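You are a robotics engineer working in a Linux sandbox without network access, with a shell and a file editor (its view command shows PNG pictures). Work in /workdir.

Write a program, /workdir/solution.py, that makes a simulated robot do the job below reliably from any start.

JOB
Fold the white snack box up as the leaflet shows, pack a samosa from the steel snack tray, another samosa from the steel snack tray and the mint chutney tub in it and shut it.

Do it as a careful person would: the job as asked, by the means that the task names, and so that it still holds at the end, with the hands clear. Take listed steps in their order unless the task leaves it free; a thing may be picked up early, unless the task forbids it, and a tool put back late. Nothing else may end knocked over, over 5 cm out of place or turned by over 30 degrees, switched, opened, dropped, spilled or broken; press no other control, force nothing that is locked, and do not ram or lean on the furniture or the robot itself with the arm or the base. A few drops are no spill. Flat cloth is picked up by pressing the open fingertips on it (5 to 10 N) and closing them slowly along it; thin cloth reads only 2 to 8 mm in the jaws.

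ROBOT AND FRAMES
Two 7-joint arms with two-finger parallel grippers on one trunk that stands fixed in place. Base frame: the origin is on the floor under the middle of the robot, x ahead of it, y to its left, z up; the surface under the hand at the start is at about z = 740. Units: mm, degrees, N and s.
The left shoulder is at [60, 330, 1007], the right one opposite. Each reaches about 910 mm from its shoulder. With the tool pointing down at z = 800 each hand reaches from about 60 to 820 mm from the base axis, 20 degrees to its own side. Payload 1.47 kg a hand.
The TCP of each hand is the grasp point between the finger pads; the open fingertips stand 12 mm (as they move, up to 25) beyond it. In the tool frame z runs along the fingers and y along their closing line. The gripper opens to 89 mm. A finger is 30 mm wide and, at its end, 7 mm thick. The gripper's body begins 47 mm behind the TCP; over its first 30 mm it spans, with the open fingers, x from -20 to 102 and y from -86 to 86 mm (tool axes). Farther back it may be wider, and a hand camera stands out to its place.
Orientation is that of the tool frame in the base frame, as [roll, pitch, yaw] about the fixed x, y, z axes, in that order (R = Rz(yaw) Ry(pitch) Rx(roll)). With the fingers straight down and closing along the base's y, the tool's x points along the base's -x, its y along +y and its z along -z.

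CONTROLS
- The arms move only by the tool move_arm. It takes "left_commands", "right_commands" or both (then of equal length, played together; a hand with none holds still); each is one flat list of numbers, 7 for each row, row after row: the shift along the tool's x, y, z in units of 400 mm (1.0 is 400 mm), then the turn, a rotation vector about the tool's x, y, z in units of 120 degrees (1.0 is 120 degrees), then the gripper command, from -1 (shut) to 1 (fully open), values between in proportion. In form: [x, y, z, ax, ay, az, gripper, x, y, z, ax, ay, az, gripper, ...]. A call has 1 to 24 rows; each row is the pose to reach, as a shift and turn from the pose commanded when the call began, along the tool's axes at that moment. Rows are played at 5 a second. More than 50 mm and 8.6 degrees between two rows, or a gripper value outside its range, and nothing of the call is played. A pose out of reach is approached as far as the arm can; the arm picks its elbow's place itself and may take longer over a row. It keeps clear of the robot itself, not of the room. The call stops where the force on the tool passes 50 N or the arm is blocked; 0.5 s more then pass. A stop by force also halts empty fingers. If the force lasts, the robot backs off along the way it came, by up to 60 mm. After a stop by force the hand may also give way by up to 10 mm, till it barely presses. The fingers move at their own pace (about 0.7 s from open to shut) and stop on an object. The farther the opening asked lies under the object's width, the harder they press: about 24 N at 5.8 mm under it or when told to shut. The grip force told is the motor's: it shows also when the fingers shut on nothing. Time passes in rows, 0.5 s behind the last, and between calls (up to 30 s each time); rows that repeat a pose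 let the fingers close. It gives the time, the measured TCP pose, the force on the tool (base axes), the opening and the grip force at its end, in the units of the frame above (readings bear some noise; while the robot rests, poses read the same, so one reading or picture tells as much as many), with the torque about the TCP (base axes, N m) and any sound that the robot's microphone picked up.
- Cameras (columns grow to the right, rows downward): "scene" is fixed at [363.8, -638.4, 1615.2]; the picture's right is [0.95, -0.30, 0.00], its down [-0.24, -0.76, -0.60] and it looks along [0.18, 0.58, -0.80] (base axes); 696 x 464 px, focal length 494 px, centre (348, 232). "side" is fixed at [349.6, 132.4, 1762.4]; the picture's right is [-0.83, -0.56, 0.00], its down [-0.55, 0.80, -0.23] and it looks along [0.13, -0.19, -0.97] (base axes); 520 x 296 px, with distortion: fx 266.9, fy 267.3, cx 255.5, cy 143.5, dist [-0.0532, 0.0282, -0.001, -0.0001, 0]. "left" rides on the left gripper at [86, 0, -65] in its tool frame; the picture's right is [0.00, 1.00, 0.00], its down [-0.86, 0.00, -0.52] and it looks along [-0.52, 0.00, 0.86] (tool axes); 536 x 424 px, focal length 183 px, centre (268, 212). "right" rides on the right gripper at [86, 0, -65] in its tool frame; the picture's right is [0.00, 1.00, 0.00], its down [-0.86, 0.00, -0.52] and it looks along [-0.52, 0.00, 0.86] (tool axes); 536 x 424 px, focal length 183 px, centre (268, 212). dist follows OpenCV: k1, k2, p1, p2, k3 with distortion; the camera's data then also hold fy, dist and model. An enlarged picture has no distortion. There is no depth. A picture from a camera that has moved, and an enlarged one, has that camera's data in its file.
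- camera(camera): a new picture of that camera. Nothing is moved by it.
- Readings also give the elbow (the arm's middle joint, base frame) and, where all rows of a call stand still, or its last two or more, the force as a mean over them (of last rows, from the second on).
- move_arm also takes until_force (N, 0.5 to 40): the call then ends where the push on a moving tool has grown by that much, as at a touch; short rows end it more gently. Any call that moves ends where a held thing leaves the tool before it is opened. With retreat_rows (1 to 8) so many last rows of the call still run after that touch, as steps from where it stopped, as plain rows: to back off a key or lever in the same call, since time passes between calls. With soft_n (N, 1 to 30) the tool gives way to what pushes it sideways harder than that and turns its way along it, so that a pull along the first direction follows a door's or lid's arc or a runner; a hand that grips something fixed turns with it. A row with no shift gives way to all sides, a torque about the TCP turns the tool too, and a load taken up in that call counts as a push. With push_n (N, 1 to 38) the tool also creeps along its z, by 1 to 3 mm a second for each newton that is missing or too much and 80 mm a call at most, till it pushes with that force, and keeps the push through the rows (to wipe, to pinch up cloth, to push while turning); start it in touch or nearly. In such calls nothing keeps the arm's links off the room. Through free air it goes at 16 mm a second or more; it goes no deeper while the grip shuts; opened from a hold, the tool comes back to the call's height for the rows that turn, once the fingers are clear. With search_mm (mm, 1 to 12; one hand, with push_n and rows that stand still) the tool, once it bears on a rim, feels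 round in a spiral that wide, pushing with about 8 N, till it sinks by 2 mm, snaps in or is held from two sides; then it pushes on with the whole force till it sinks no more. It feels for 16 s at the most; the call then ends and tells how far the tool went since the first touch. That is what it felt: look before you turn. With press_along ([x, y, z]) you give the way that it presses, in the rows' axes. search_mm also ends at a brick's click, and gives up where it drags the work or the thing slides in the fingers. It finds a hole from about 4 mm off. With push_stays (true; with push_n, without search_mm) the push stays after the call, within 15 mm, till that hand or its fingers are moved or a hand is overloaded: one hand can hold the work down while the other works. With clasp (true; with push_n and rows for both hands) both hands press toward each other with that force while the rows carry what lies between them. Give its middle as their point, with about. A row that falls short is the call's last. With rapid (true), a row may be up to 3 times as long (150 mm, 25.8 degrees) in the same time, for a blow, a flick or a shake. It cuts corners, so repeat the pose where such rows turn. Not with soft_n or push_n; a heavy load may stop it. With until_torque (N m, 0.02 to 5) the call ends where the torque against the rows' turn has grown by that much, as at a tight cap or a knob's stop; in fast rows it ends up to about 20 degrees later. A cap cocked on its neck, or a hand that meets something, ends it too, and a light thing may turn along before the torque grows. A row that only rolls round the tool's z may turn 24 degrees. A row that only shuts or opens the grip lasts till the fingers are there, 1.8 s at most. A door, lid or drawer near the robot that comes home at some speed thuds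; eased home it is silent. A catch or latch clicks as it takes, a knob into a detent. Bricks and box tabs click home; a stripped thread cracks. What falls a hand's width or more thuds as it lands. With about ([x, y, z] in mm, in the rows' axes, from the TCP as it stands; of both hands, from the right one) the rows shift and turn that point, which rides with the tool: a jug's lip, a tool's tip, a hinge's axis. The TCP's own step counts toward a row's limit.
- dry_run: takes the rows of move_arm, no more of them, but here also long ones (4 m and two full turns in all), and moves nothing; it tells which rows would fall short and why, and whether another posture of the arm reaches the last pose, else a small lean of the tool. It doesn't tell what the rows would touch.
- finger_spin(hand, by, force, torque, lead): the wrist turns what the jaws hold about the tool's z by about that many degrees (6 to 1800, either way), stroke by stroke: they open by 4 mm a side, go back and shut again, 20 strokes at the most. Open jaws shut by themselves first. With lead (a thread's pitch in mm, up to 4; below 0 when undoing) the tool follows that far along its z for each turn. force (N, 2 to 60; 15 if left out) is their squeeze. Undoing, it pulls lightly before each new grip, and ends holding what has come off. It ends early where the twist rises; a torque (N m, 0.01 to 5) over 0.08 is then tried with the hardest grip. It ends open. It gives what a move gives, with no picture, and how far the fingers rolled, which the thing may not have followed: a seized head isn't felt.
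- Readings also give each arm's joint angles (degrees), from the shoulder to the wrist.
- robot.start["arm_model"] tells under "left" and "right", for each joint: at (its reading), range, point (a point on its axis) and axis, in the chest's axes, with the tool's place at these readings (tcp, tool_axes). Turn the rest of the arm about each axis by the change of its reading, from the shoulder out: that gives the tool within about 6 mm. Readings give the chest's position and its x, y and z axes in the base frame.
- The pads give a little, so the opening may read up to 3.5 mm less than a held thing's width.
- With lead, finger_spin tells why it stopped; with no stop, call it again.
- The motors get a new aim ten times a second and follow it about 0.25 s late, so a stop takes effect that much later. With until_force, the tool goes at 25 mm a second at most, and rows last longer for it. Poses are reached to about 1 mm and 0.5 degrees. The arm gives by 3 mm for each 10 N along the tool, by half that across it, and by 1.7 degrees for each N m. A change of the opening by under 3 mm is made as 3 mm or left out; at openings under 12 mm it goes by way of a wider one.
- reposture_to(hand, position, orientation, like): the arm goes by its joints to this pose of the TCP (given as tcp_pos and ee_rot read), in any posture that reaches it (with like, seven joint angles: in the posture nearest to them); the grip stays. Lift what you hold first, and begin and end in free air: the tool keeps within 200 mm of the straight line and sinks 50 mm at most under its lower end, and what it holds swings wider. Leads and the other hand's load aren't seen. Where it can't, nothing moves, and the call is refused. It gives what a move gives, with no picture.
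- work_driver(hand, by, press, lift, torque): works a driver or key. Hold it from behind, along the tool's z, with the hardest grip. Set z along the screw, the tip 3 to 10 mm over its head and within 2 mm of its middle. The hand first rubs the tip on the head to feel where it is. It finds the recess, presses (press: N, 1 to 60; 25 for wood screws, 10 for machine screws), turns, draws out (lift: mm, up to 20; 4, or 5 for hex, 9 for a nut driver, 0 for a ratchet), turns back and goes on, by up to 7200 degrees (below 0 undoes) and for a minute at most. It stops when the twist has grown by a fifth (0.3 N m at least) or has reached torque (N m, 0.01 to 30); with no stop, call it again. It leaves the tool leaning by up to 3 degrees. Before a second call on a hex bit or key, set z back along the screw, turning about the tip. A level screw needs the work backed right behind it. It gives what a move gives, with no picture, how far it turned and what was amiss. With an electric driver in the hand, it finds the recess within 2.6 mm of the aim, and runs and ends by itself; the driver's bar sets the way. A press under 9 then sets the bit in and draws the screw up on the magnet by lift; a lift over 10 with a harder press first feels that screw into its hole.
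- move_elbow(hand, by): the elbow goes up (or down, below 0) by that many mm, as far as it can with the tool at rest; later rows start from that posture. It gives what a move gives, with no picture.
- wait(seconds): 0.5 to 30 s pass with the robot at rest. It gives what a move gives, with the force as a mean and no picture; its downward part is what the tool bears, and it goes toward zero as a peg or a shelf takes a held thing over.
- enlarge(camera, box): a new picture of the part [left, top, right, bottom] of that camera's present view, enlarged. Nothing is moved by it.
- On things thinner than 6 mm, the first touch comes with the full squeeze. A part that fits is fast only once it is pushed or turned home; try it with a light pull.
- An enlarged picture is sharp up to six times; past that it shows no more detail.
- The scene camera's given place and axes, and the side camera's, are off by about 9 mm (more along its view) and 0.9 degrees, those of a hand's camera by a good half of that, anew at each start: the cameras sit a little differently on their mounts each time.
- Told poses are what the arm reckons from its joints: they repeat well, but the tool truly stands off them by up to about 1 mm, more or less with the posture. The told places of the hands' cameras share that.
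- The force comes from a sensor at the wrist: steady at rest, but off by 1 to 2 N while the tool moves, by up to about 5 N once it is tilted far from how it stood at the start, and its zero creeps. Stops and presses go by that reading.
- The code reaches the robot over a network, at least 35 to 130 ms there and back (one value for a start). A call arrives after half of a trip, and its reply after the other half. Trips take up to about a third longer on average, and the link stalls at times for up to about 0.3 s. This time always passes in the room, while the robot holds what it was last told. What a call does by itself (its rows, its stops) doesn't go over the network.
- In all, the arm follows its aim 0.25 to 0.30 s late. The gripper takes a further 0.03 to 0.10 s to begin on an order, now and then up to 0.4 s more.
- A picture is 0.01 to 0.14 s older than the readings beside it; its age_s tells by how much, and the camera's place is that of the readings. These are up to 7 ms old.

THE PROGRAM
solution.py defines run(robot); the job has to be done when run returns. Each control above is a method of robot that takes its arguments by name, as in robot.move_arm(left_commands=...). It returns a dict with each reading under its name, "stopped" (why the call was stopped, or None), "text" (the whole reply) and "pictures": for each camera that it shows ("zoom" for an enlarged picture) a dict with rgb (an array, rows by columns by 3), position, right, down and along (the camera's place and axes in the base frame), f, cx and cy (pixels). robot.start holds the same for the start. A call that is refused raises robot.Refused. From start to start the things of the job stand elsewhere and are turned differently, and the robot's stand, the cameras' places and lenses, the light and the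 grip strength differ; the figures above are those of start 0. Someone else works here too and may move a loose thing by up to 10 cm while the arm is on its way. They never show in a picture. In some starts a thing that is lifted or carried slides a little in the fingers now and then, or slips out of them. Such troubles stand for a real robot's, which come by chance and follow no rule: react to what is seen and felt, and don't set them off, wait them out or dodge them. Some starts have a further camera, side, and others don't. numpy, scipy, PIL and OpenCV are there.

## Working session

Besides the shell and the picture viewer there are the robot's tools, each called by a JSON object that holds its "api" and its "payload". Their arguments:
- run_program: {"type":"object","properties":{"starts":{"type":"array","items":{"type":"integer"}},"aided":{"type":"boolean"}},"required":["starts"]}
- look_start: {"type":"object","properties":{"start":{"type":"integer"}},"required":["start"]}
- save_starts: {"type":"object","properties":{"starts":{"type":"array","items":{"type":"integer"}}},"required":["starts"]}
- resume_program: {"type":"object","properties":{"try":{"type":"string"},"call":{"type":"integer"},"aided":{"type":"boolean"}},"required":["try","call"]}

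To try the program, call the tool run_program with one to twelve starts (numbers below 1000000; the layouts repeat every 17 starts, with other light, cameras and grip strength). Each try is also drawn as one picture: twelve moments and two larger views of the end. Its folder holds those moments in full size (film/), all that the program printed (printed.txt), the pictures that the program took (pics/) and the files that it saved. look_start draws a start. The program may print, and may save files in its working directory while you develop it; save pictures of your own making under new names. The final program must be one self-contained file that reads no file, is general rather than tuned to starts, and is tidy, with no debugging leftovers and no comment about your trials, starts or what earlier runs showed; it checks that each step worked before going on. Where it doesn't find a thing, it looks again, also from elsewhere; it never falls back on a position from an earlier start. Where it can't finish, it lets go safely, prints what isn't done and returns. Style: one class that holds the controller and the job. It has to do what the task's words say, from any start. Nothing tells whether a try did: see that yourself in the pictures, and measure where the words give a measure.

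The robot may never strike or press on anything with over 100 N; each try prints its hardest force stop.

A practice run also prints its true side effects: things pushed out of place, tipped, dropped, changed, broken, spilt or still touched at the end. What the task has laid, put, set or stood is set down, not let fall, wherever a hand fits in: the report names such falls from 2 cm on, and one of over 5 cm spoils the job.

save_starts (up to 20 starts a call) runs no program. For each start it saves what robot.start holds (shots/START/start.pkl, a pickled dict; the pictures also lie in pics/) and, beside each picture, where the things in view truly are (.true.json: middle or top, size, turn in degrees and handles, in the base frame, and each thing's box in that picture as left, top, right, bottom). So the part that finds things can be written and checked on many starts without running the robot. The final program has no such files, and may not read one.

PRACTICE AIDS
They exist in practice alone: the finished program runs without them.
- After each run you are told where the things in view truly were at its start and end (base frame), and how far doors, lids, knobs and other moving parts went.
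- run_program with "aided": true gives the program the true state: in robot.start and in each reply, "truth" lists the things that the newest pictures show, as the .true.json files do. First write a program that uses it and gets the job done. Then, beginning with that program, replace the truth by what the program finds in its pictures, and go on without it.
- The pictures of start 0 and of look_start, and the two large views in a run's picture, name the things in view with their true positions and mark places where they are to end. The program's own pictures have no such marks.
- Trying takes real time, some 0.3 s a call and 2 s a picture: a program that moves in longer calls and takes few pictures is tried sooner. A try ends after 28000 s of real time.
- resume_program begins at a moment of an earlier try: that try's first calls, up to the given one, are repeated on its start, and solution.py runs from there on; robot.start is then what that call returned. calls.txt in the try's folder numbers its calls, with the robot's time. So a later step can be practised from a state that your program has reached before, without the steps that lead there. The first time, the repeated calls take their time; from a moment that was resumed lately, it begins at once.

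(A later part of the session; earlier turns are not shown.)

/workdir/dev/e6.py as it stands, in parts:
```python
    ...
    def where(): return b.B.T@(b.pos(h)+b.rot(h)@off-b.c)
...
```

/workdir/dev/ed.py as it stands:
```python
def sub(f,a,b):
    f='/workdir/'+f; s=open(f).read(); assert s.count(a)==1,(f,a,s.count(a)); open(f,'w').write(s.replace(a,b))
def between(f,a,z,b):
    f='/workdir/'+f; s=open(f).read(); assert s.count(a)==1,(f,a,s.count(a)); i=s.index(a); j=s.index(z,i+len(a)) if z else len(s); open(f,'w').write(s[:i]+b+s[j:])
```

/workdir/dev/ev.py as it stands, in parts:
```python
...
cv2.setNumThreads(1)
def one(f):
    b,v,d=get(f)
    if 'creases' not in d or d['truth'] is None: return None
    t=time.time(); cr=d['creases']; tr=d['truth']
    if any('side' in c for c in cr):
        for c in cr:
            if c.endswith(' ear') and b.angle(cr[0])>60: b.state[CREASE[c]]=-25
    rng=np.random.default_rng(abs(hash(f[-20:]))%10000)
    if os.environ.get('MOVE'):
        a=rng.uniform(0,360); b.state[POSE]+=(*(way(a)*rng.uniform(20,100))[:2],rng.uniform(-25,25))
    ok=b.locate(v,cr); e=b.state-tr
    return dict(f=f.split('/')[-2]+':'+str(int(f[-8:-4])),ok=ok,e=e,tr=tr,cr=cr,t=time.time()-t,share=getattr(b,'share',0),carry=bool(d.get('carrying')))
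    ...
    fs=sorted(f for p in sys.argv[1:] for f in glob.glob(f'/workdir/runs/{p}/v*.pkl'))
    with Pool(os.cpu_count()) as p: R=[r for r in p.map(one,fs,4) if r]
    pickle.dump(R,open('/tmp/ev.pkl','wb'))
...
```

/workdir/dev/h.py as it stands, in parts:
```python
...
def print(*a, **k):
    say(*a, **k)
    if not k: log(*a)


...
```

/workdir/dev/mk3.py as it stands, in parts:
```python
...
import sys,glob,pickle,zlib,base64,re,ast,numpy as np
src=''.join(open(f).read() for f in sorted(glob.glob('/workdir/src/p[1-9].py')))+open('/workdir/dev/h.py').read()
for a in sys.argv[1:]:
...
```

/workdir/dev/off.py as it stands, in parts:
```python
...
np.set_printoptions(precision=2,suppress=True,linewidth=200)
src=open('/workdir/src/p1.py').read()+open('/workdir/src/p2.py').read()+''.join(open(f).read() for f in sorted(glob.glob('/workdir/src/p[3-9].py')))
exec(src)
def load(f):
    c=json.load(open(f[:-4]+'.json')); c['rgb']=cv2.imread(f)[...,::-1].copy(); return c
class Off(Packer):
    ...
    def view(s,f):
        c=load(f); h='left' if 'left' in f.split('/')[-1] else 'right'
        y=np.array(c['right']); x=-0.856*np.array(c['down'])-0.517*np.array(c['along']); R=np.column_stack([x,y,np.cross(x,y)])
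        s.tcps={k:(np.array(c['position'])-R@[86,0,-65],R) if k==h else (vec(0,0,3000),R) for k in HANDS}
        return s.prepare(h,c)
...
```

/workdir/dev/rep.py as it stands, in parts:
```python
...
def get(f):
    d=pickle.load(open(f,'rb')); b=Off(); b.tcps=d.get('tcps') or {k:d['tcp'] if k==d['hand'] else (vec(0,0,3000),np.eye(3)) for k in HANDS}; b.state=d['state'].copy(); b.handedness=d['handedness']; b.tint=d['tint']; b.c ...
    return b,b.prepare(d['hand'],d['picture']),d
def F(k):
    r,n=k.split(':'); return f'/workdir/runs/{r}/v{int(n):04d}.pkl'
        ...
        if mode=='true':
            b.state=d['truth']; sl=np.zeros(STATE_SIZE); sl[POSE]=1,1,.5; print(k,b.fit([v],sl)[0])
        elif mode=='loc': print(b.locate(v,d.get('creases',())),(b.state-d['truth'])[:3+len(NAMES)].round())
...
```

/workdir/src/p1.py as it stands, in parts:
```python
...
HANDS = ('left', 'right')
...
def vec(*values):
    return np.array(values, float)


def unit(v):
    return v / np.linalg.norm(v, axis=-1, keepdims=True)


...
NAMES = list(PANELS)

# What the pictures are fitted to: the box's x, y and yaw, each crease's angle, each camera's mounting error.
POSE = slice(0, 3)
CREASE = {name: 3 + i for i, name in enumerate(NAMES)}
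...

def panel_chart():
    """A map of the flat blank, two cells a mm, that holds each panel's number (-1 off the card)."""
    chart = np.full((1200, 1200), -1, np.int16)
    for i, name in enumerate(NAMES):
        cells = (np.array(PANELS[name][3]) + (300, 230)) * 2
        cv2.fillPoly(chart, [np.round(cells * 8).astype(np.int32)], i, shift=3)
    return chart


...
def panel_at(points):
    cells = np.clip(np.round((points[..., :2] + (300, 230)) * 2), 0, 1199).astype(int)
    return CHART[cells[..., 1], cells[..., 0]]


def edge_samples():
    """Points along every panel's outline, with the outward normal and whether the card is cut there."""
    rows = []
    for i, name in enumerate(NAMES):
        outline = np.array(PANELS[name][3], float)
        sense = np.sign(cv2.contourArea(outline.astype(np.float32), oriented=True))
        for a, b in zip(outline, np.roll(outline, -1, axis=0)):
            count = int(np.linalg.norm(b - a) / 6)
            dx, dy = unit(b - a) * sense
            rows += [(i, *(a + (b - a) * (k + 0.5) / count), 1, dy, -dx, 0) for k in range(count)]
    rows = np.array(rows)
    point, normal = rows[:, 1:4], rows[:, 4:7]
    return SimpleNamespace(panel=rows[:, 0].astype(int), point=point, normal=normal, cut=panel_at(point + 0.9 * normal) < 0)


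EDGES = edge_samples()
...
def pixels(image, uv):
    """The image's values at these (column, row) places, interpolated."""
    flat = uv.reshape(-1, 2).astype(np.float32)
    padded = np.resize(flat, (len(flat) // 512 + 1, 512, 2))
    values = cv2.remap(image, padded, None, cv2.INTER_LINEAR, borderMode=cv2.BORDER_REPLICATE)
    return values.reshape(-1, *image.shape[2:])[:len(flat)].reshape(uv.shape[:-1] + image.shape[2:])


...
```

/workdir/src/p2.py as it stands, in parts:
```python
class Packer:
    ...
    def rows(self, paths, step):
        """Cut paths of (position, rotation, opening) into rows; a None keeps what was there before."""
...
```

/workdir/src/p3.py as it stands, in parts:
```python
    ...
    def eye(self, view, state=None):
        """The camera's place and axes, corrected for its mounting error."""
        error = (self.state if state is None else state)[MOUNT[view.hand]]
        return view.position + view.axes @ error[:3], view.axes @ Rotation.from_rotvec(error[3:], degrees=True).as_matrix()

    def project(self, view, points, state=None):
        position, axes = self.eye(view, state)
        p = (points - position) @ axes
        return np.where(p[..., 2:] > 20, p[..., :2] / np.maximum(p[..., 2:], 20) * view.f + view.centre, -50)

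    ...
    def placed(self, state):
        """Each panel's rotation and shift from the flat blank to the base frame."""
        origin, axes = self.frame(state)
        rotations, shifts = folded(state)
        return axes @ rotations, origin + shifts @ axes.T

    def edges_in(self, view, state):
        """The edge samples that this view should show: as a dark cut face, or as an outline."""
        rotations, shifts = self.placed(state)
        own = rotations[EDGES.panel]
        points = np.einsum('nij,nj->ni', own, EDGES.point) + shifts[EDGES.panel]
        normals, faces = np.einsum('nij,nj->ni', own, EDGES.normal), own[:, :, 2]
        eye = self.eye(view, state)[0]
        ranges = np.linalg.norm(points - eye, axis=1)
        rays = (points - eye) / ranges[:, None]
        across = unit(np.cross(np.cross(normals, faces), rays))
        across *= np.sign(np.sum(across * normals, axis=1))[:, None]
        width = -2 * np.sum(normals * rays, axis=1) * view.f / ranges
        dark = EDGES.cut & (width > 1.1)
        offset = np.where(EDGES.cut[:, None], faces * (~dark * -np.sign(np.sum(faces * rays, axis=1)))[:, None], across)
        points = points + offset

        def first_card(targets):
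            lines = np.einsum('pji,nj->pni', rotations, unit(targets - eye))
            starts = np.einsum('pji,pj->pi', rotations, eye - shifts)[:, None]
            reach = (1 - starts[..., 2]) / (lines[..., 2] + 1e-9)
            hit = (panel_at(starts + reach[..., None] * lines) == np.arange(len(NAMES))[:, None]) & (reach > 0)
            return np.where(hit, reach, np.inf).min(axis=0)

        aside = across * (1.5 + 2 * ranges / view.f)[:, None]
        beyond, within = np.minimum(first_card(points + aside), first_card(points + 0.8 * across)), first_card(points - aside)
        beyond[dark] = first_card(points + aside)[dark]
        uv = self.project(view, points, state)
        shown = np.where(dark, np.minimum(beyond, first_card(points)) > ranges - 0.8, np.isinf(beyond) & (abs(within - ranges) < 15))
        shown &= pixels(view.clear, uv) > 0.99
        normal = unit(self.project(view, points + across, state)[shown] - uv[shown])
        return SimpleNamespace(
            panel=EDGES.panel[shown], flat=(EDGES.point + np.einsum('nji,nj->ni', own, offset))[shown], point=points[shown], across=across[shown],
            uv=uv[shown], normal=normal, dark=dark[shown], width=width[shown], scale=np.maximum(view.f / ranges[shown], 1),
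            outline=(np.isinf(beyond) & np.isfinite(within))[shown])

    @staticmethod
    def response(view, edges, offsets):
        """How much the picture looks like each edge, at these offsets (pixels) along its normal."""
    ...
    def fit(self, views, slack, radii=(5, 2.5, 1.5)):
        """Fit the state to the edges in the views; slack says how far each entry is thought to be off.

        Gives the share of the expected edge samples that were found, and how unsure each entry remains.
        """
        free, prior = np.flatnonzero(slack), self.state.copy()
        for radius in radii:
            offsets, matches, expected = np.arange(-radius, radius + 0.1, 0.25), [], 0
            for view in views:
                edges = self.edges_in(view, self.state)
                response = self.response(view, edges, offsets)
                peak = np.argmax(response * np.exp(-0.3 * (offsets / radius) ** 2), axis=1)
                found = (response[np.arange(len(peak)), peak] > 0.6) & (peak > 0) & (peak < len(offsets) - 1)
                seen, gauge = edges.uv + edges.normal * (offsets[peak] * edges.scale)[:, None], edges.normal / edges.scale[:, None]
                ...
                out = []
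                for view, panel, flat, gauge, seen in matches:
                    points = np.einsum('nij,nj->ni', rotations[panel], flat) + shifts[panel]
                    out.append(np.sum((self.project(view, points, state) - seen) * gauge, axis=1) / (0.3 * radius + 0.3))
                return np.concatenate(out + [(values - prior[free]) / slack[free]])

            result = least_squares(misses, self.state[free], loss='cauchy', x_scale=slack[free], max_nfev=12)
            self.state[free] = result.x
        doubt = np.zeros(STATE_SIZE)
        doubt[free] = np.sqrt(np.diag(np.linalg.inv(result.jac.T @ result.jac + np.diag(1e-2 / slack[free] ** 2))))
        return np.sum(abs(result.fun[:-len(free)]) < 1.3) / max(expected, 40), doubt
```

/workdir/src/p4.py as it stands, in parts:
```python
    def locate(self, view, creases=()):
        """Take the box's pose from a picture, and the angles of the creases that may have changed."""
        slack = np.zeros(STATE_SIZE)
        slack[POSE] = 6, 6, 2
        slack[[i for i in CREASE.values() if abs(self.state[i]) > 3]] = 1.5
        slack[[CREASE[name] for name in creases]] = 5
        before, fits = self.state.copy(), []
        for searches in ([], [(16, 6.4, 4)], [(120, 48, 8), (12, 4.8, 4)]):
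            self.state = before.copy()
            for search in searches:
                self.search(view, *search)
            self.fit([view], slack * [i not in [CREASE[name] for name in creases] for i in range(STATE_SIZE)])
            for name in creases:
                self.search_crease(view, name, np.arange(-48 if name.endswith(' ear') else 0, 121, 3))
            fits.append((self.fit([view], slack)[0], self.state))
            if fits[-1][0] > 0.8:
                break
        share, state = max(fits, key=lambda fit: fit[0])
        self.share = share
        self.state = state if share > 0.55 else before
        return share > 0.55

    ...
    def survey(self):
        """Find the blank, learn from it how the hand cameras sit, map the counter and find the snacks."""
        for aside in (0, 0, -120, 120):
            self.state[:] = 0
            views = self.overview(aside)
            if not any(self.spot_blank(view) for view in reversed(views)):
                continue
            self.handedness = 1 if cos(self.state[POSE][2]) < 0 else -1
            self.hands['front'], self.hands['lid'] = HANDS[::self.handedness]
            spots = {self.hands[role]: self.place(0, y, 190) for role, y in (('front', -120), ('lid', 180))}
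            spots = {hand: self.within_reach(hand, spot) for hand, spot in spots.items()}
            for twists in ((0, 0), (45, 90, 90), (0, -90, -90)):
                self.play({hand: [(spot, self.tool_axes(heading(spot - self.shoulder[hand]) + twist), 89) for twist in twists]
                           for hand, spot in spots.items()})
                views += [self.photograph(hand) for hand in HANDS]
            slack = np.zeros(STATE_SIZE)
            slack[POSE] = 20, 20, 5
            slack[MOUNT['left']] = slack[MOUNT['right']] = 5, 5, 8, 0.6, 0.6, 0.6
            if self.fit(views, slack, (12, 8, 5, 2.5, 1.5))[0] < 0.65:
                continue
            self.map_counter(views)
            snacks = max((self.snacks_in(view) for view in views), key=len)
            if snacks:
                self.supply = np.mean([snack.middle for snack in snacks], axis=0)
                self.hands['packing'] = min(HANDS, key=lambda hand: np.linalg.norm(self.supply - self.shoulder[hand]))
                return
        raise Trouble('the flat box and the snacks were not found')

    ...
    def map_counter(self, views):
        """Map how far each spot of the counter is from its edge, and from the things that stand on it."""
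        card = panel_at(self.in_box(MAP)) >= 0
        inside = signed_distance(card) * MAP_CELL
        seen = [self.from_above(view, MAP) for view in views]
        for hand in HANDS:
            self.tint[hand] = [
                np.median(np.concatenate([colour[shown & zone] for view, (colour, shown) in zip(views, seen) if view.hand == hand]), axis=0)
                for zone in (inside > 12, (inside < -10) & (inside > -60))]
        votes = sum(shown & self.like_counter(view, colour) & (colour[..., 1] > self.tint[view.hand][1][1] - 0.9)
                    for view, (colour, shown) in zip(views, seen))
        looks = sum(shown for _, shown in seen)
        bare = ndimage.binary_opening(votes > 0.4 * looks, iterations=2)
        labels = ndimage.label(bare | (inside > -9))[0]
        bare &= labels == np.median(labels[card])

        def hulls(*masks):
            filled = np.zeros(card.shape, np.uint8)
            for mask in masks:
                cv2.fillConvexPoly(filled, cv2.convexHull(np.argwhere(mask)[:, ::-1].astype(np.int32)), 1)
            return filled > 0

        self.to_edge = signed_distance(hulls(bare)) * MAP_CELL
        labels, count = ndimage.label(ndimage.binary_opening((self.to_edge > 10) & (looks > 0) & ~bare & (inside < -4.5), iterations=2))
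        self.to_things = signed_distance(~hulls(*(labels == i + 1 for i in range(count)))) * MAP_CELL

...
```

View /workdir/v/a.png

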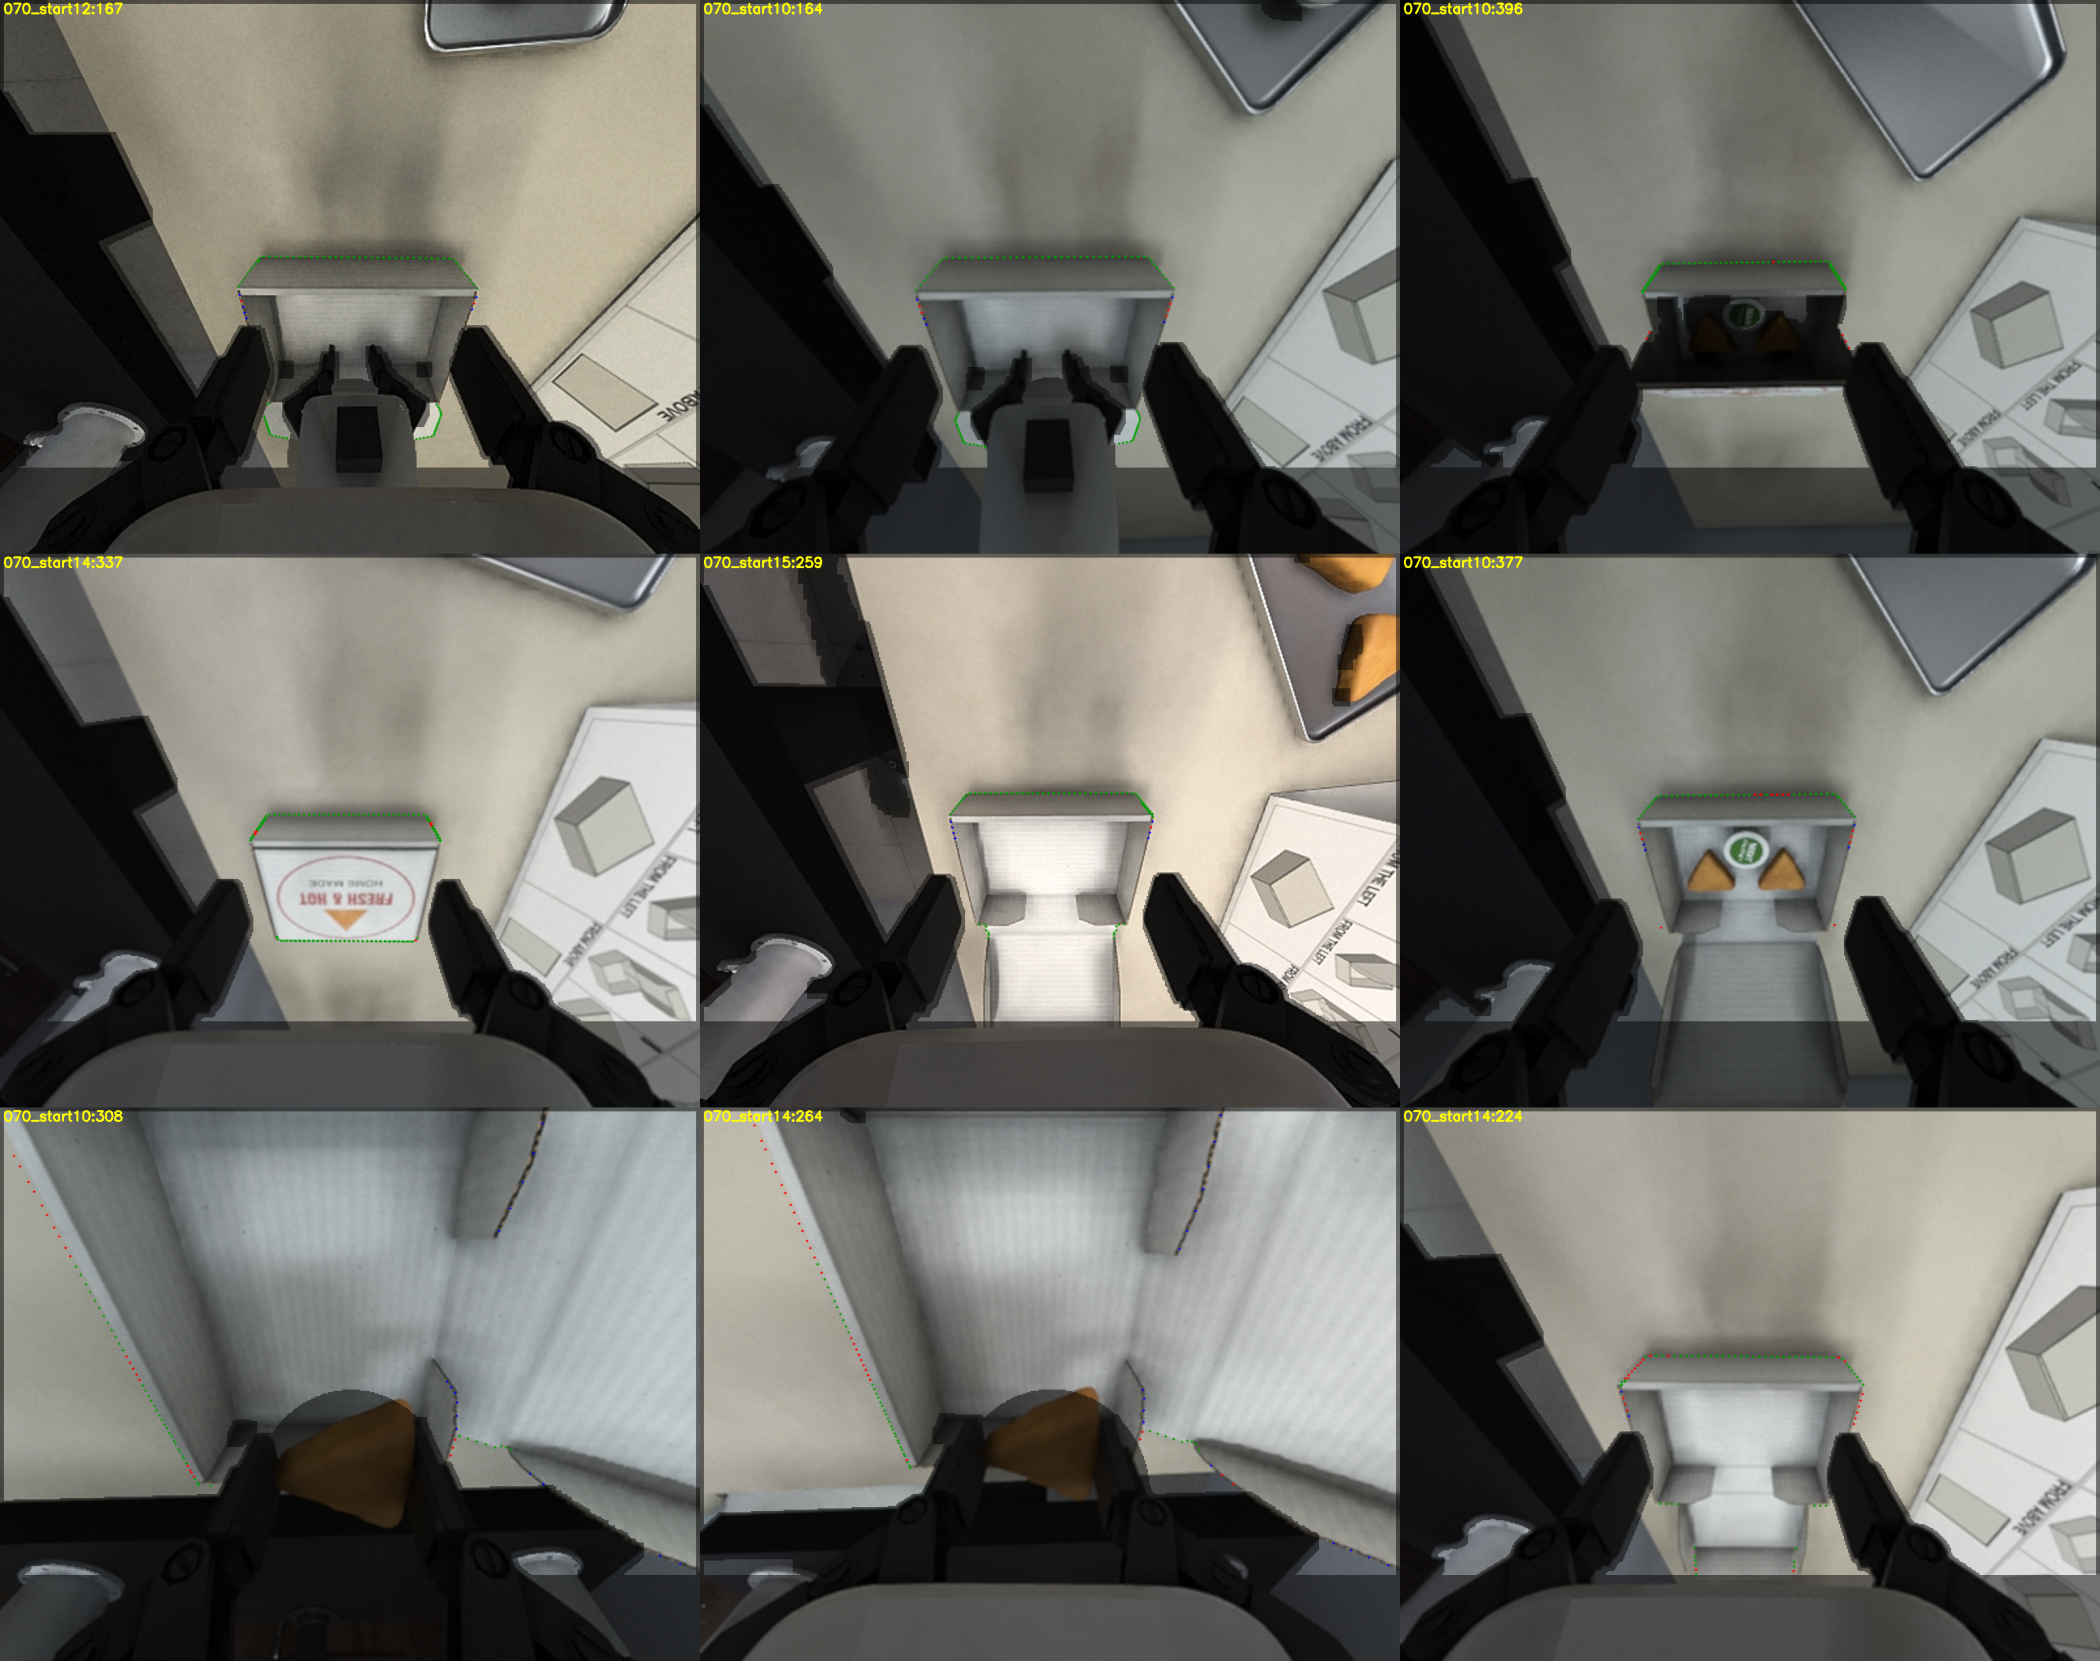

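```bash
cd /workdir/dev; cat > /tmp/e.py <<'E'
import sys; sys.path.insert(0,'/workdir/dev')
from ed import *
sub('src/p1.py','''    point, normal = rows[:, 1:4], rows[:, 4:7]
    return SimpleNamespace(panel=rows[:, 0].astype(int), point=point, normal=normal, cut=panel_at(point + 0.9 * normal) < 0)
''','''    panel, point, normal = rows[:, 0].astype(int), rows[:, 1:4], rows[:, 4:7]
    neighbour = panel_at(point + 0.9 * normal)
    return SimpleNamespace(panel=panel, point=point, normal=normal, cut=neighbour < 0, crease=CREASE['floor'] + np.maximum(panel, neighbour))
''')
sub('src/p1.py','with the outward normal and whether the card is cut there.','with the outward normal, and whether the card is cut there or which crease it is.')
between('src/p3.py','    def edges_in(','    @staticmethod\n    def response','''    def edges_in(self, view, state):
        """The edge samples that this view should show: as a dark cut face, as an outline or as the ridge of a fold."""
        rotations, shifts = self.placed(state)
        own = rotations[EDGES.panel]
        points = np.einsum('nij,nj->ni', own, EDGES.point) + shifts[EDGES.panel]
        normals, faces = np.einsum('nij,nj->ni', own, EDGES.normal), own[:, :, 2]
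        eye = self.eye(view, state)[0]
        rays, ranges = unit(points - eye), np.linalg.norm(points - eye, axis=1)
        width, facing = -2 * np.sum(normals * rays, axis=1) * view.f / ranges, np.sign(np.sum(faces * rays, axis=1))
        across = unit(np.cross(np.cross(normals, faces), rays))
        across *= np.sign(np.sum(across * normals, axis=1))[:, None]
        fold = state[EDGES.crease] * ~EDGES.cut
        dark, ridge = EDGES.cut & (width > 1.1), (fold > 30) & (facing > 0)
        offset = normals * np.tan(np.radians(fold.clip(0, 100) / 2))[:, None] - faces * (facing * ~dark)[:, None]
        points = points + offset
        ranges = np.linalg.norm(points - eye, axis=1)

        def first_card(targets):
            lines = np.einsum('pji,nj->pni', rotations, unit(targets - eye))
            starts = np.einsum('pji,pj->pi', rotations, eye - shifts)[:, None]
            reach = (1 - starts[..., 2]) / (lines[..., 2] + 1e-9)
            hit = (panel_at(starts + reach[..., None] * lines) == np.arange(len(NAMES))[:, None]) & (reach > 0)
            return np.where(hit, reach, np.inf).min(axis=0)

        aside = across * (1.5 + 2 * ranges / view.f)[:, None]
        ahead, beyond, within = first_card(points), first_card(points + aside), first_card(points - aside)
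        uv = self.project(view, points, state)
        shown = (dark | ridge | EDGES.cut & (beyond > ranges + 12)) & (np.minimum(ahead, beyond) > ranges - 0.8 - 4 * ridge)
        shown &= (pixels(view.clear, uv) > 0.99) & (within > ranges - 15)
        return SimpleNamespace(
            panel=EDGES.panel[shown], flat=(EDGES.point + np.einsum('nji,nj->ni', own, offset))[shown], point=points[shown],
            across=across[shown], uv=uv[shown], normal=unit(self.project(view, points + across, state)[shown] - uv[shown]),
            dark=dark[shown], width=width[shown], scale=np.maximum(view.f / ranges[shown], 1),
            outline=(np.isinf(beyond) & np.isfinite(within))[shown])

''')
E
python3 /tmp/e.py; python3 rep.py true 3 070_start12:167 070_start10:164 070_start10:396 070_start14:337 070_start15:259 070_start10:377 070_start10:201 070_start16:139 070_start14:238
```

```text
070_start12:167 0.9244444444444444
070_start10:164 0.8530612244897959
070_start10:396 0.8658536585365854
070_start14:337 0.8539325842696629
070_start15:259 0.841726618705036
070_start10:377 0.75
070_start10:201 0.9102564102564102
070_start16:139 0.7944444444444444Traceback (most recent call last):
  File "/workdir/dev/rep.py", line 13, in <module>
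    b,v,d=get(F(k))
          ~~~^^^^^^
  File "/workdir/dev/rep.py", line 5, in get
    d=pickle.load(open(f,'rb')); b=Off(); b.tcps=d.get('tcps') or {k:d['tcp'] if k==d['hand'] else (vec(0,0,3000),np.eye(3)) for k in HANDS}; b.state=d['state'].copy(); b.handedness=d['handedness']; b.tint=d['tint']; b.carrying=d.get('carrying')
                  ~~~~^^^^^^^^
FileNotFoundError: [Errno 2] No such file or directory: '/workdir/runs/070_start14/v0238.pkl'
```

View /workdir/v/a.png

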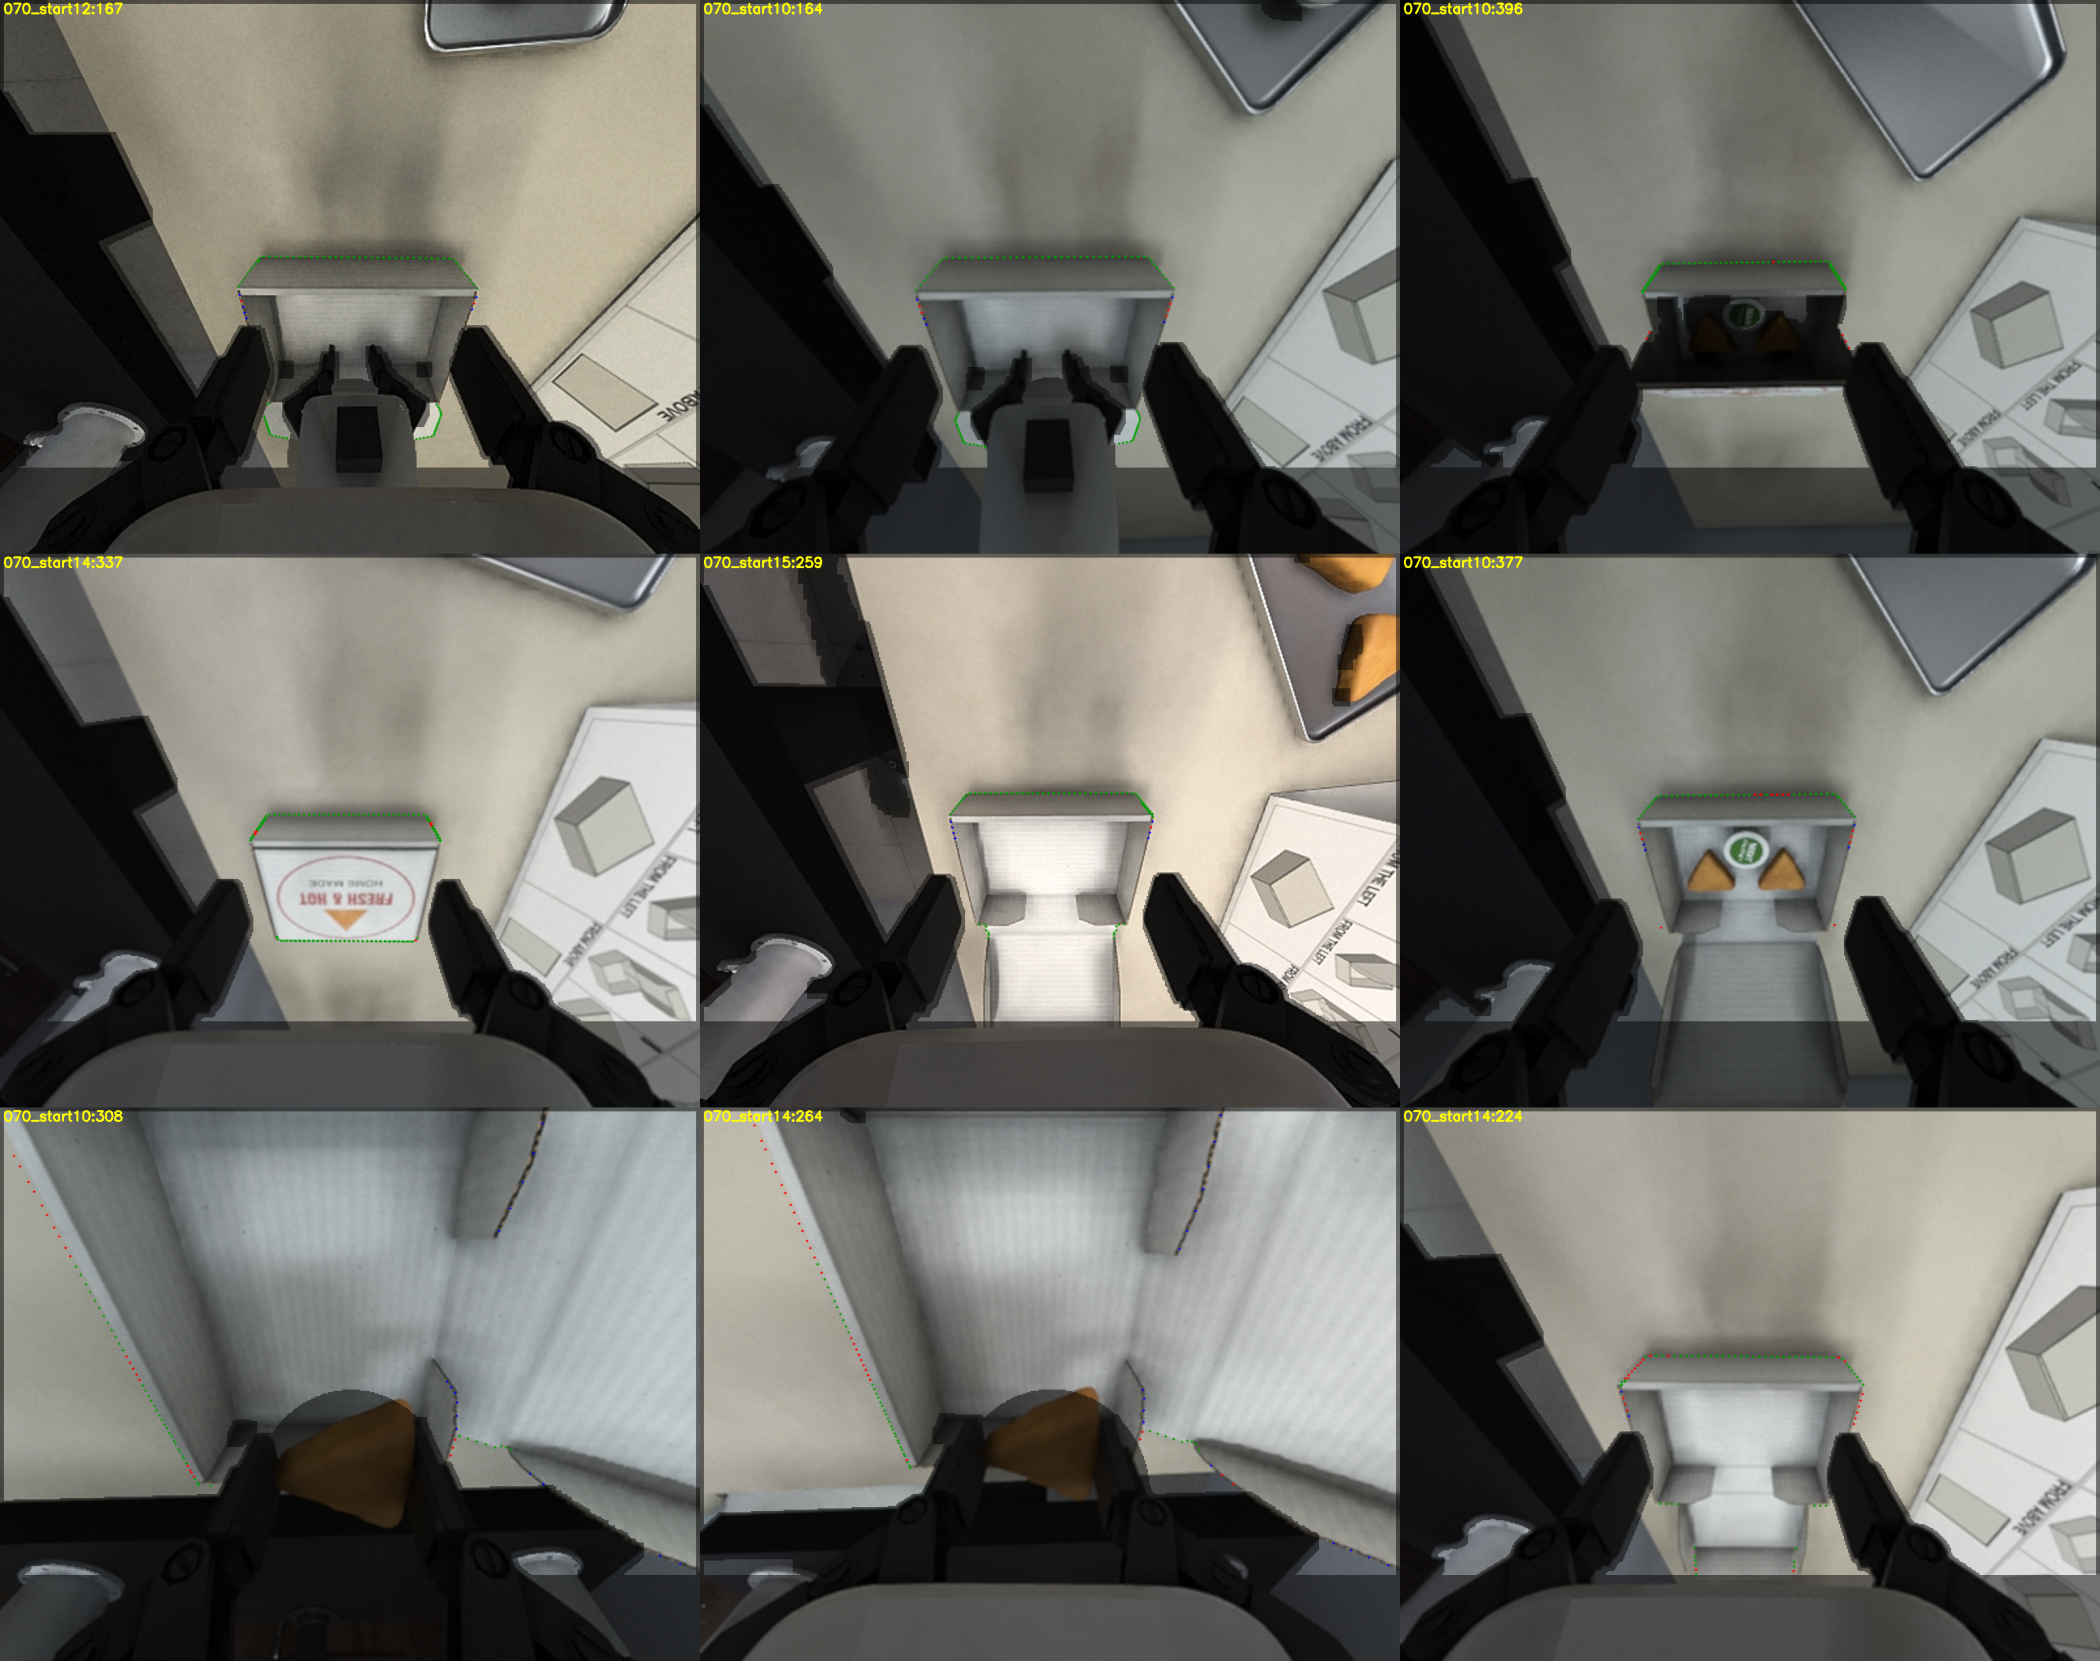

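```bash
cd /workdir/dev; python3 rep.py true 2 070_start14:337 070_start10:377 070_start16:139 070_start16:258 && python3 - <<'E'
import cv2
im=cv2.imread('/workdir/v/a.png'); h,w=im.shape[:2]; h//=2; w//=2
import numpy as np
t=[im[r*h+200:r*h+740,c*w+200:c*w+870] for r in (0,1) for c in (0,1)]
cv2.imwrite('/workdir/v/a.png',np.vstack([np.hstack(t[:2]),np.hstack(t[2:])]))
E
```

```text
070_start14:337 0.8539325842696629
070_start10:377 0.75
070_start16:139 0.7944444444444444
070_start16:258 0.8676470588235294
```

View /workdir/v/a.png

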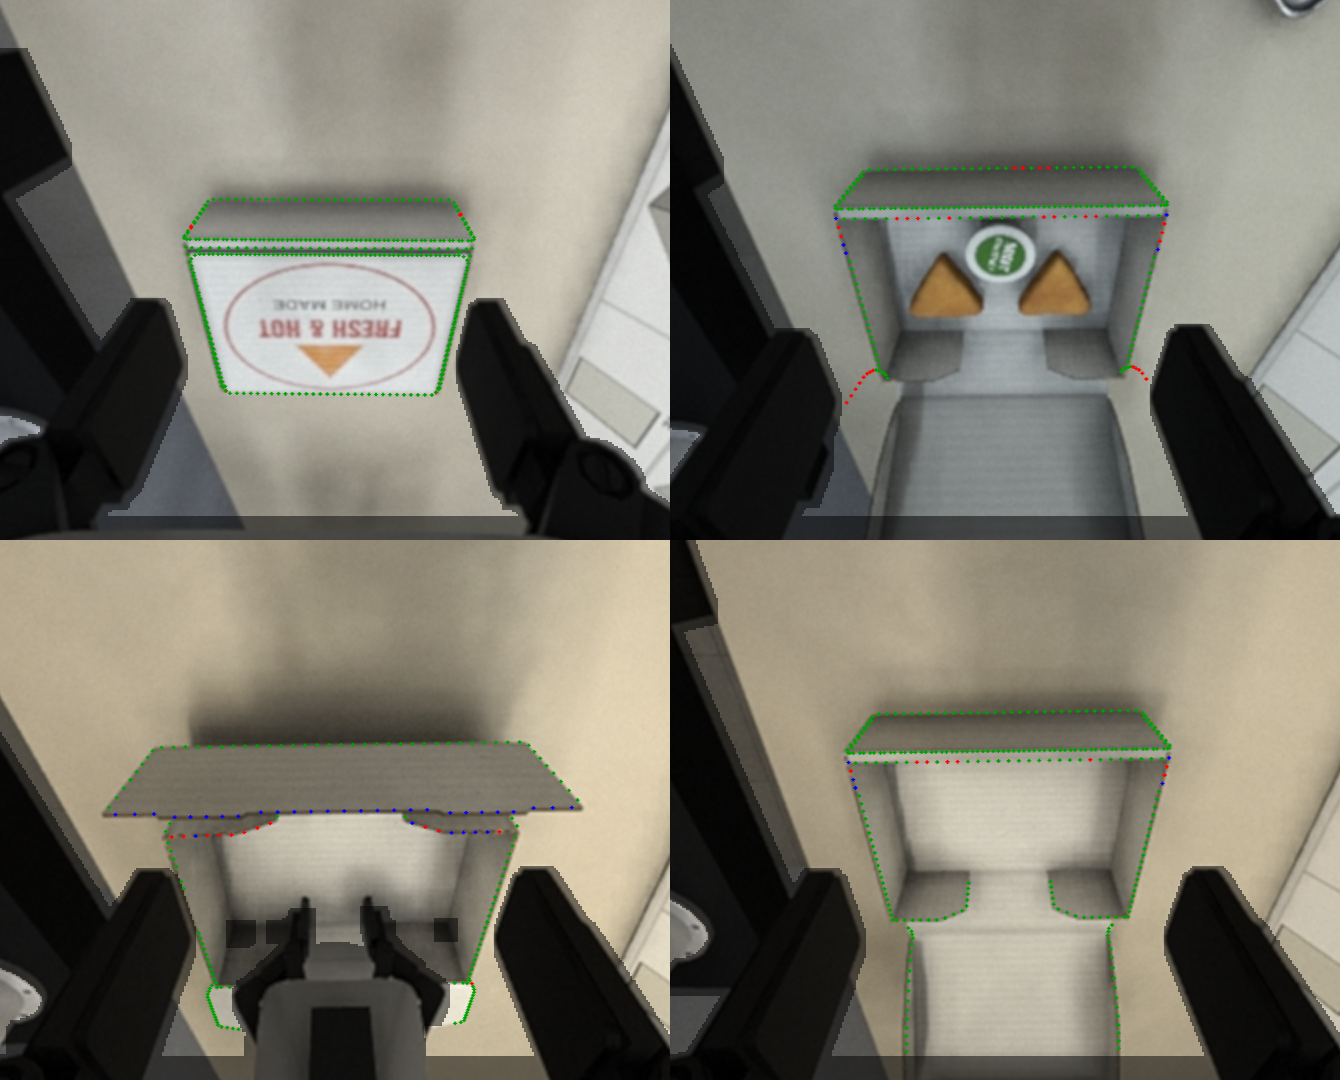

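```bash
cd /workdir/dev; cat > /tmp/e.py <<'E'
import sys; sys.path.insert(0,'/workdir/dev')
from ed import *
between('src/p1.py','# What the pictures are fitted to','\n\ndef panel_chart','''# What the pictures are fitted to: the box's x, y and yaw, each crease's angle, each camera's mounting error,
# and how far each arm stands off the place that it reckons.
POSE = slice(0, 3)
CREASE = {name: 3 + i for i, name in enumerate(NAMES)}
MOUNT = {'left': slice(-16, -10), 'right': slice(-10, -4)}
OFFSET = {'left': [-4, -3], 'right': [-2, -1]}
STATE_SIZE = 3 + len(NAMES) + 16
''')
between('src/p3.py','''        error = (self.state if state is None else state)[MOUNT[view.hand]]''','    def project(','''        state = self.state if state is None else state
        shift, spin = state[MOUNT[view.hand]].reshape(2, 3)
        position = view.position + view.axes @ shift + vec(*state[OFFSET[view.hand]], 0)
        return position, view.axes @ Rotation.from_rotvec(spin, degrees=True).as_matrix()

''')
sub('src/p4.py','''            slack[MOUNT['left']] = slack[MOUNT['right']] = 5, 5, 8, 0.6, 0.6, 0.6
            if self.fit(views, slack, (12, 8, 5, 2.5, 1.5))[0] < 0.65:
                continue
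''','''            for hand in HANDS:
                slack[MOUNT[hand]], slack[OFFSET[hand]] = (5, 5, 8, 0.6, 0.6, 0.6), 1.5
            if self.fit(views, slack, (12, 8, 5, 2.5, 1.5)) < 0.75:
                continue
            self.state[OFFSET['left'] + OFFSET['right']] = 0
''')
between('src/p3.py','''        """Fit the state to the edges in the views''','        free, prior =','''        """Fit the state to the edges in the views; slack says how far each entry may be off. Gives the share of edges found."""
''')
between('src/p3.py','        doubt = np.zeros(STATE_SIZE)','','''        return np.sum(abs(result.fun[:-len(free)]) < 1.3) / max(expected, 40)
''')
sub('src/p4.py','self.fit([view], slack)[0]','self.fit([view], slack)')
sub('dev/rep.py',"b.state=d['state'].copy();","d.update({k:np.r_[d[k],np.zeros(STATE_SIZE-len(d[k]))] for k in ('state','truth') if d[k] is not None}); b.state=d['state'].copy();")
sub('dev/rep.py',"b.fit([v],sl)[0]","b.fit([v],sl)")
sub('dev/ev.py',"    rng=np","""    if cr==('front wall',): cr=()
    if '070_' in f:
        M=mounts(os.path.dirname(f)); b.state[-16:]=M; tr[-16:]=M
    rng=np""")
sub('dev/ev.py',"def one(f):","""def mounts(r):
    c='/tmp/m_'+r.split('/')[-1]+'.npy'
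    if not os.path.exists(c):
        G=[get(f) for f in sorted(glob.glob(r+'/v*.pkl'))[:8]]; b=G[-1][0]; b.state=G[-1][2]['truth'].copy(); b.state[3:]=0
        sl=np.zeros(STATE_SIZE); sl[POSE]=20,20,5
        for h in HANDS: sl[MOUNT[h]],sl[OFFSET[h]]=(5,5,8,.6,.6,.6),1.5
        b.fit([g[1] for g in G],sl,(12,8,5,2.5,1.5)); np.save(c,b.state[-16:])
    return np.load(c)
def one(f):""")
sub('dev/ev.py',"    with Pool","    [mounts(r) for r in {os.path.dirname(f) for f in fs if '070_' in f}]\n    with Pool")
E
python3 /tmp/e.py; time python3 ev.py '070_*'; python3 -c "
from rep import *
b,v,d=get(F('070_start10:377')); print(d['truth'],d['state'])"
```

```text
415 failed 0 time 0.45558332707508503 2.3299801349639893
pose mean [-0.1   0.3  -0.02] sd [0.81 1.04 0.29] max [ 8.04 10.53  0.9 ]
front wall      up     10 med  -0.2 p90  31.8 min  -0.8 max  31.8
inner wall      up     10 med   4.7 p90  42.5 min   2.4 max  52.0
back wall       up      8 med -14.6 p90  14.5 min -23.8 max   0.7
lid             up      9 med   1.7 p90  24.1 min  -0.9 max  40.9
flap            flat    8 med  -1.1 p90   0.9 min  -2.0 max  -0.7
flap            up      8 med  -2.0 p90   0.4 min  -2.5 max  -1.7
near side       flat   12 med   0.1 p90   0.5 min  -0.5 max   0.4
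near side       up     14 med   0.3 p90   0.5 min  -0.8 max   0.5
near wing       flat    8 med  -0.4 p90   0.7 min  -1.2 max   0.2
near wing       up     27 med   0.2 p90   0.7 min  -0.1 max   5.5
near back ear   flat   12 med   0.1 p90   0.3 min  -0.2 max   0.4
near back ear   up     36 med  -0.4 p90   0.8 min  -1.8 max   1.3
near front ear  flat   12 med   1.1 p90   0.4 min   0.7 max   1.5
near front ear  up     36 med   2.2 p90   8.7 min  -1.0 max  38.1
far side        flat   14 med   0.1 p90   0.5 min  -0.5 max   0.7
far side        up     11 med   0.0 p90   1.4 min  -1.5 max   1.3
far wing        flat    8 med  -1.0 p90   1.0 min  -2.1 max  -0.5
far wing        up      8 med   0.7 p90   0.7 min   0.2 max   1.8
far back ear    flat   14 med   0.1 p90   0.6 min  -0.7 max   0.7
far back ear    up     33 med  -0.2 p90   0.6 min  -0.7 max   1.0
far front ear   flat   14 med   0.6 p90   0.5 min  -0.0 max   1.1
far front ear   up     33 med   0.7 p90   2.8 min  -2.9 max   6.3
070_start10:216  [-0.2  2.2 -0.1] ('near wing',) 0.89 
070_start10:308  [ 8.  0. -0.] () 0.86 carry
070_start10:396  [ 0.7  2.2 -0. ] lid:65(+22) ('lid',) 0.65 
070_start10:422  [ 0.5 -1.5  0.4] lid:66(+41) ('lid',) 0.85 
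070_start11:152  [-1.4 -2.4 -0.3] front:41(+29) ('front wall',) 0.57 
070_start12:246  [-0.5 -0.9  0.1] back:31(-15) ('back wall',) 0.85 
070_start12:263  [-4.3 -1.2  0.6] () 0.85 carry
070_start12:336  [-0.4  3.4  0.2] ('lid',) 0.95 
070_start13:301  [-0.1 -0.1  0.1] back:31(-14) ('back wall',) 0.83 
070_start13:322  [-5.4 -1.4  0.8] () 0.81 carry
070_start14:224  [-0.6 -2.5 -0.1] () 0.85 
070_start14:247  [0.2 1.4 0.5] back:31(-17) ('back wall',) 0.79 
070_start14:264  [-2.7  0.3  0.7] () 0.84 carry
070_start14:337  [-0.7  3.6 -0.2] ('lid',) 0.92 
070_start15:133  [-1.   0.4  0.2] front:43(+32) ('front wall',) 0.64 
070_start15:256  [0.4 0.6 0.3] back:31(-13) ('back wall',) 0.89 
070_start16:345  [-0.3  2.9  0.4] ('lid',) 0.94 
070_start2:208  [-1.9 10.5 -0.7] NW:58(+5) ('near wing',) 0.58 
070_start2:243  [-0.2 -0.3 -0.4] back:31(-24) ('back wall',) 0.87 
070_start2:262  [-3.6 -2.2  0. ] () 0.85 carry
070_start2:333  [1.  3.  0.2] ('lid',) 0.91 
070_start6:134  [-0.1  0.2  0.1] front:45(+32) ('front wall',) 0.62 
070_start6:250  [-0.1 -0.4  0.5] back:31(-20) ('back wall',) 0.75 
070_start6:269  [-3.3 -1.9  0.9] () 0.86 carry
070_start7:167  [-0.4 -2.5 -0.3] () 0.88 
070_start7:262  [-0.2 -2.2 -0.3] () 0.92 
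070_start9:118  [-0.1 -0.6 -0.2] NFE:-32(+7) ('near front ear',) 0.77 
27 listed
[441.   -58.   179.     0.    89.5   87.7   91.6   83.7   28.9   28.9   89.7   96.    90.    89.6   89.8   96.6   90.3   89.6    4.02  -4.83  11.77  -0.17   0.29   0.57   2.95   6.3    1.78  -0.04
   0.7   -0.19   0.     0.     0.     0.  ] [439.   -60.   179.     0.    89.5   87.8   91.5   31.1   -0.7   85.2   89.7   96.    89.8   89.6   89.8   96.7   90.4   89.6    4.02  -4.83  11.77  -0.17   0.29   0.57   2.95   6.3    1.78  -0.04
   0.7   -0.19   0.     0.     0.     0.  ]
real	1m49.109s
user	3m24.700s
sys	0m0.559s
```

```bash
cd /workdir/dev; grep -E '^(37[5-9]) ' ../runs/070_start10/trace.txt | cut -c1-300;  python3 rep.py true 2 070_start2:208 070_start2:243 070_start15:133 070_start10:422
```

```text
375 826s get_ready>park>hover move_arm | r [ -0.  340.2 178.4] F[-0.4  0.2  0.2] w88.8/0 j[-1. 80.] || front:90 top:88 inn:92 back:84 lid:29 flap:29 NS:90 NW:96 NBE:90 NFE:90 FS:90 FW:97 FBE:90 FFE:90 @441,-58,179
376 829s get_ready>inspect>hover move_arm | l [  -0.3 -100.1  177.5] F[ 0.4  0.3 -0.1] w88.8/0 j[-56. 121.] || front:90 top:88 inn:92 back:84 lid:29 flap:29 NS:90 NW:96 NBE:90 NFE:90 FS:90 FW:97 FBE:90 FFE:90 @441,-58,179
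377 0s get_ready>inspect>photograph camera
378 831s shut>travel move_arm | l [  0.3 -86.3  57.3] F[ 0.3  0.1 -0.3] w40.0/0 j[-47.  85.] || front:90 top:88 inn:92 back:42 lid:29 flap:29 NS:90 NW:96 NBE:90 NFE:90 FS:90 FW:97 FBE:90 FFE:90 @441,-58,179
379 835s shut>travel move_arm | r [ -0.1 318.1  10.7] F[-0.1  1.4  0.1] w16.0/0 j[-12.  35.] || front:90 top:88 inn:92 back:42 lid:29 flap:29 NS:90 NW:96 NBE:90 NFE:90 FS:90 FW:97 FBE:90 FFE:90 @441,-58,179
070_start2:208 0.751412429378531
070_start2:243 0.8928571428571429
070_start15:133 0.8987341772151899
070_start10:422 0.9302325581395349
```

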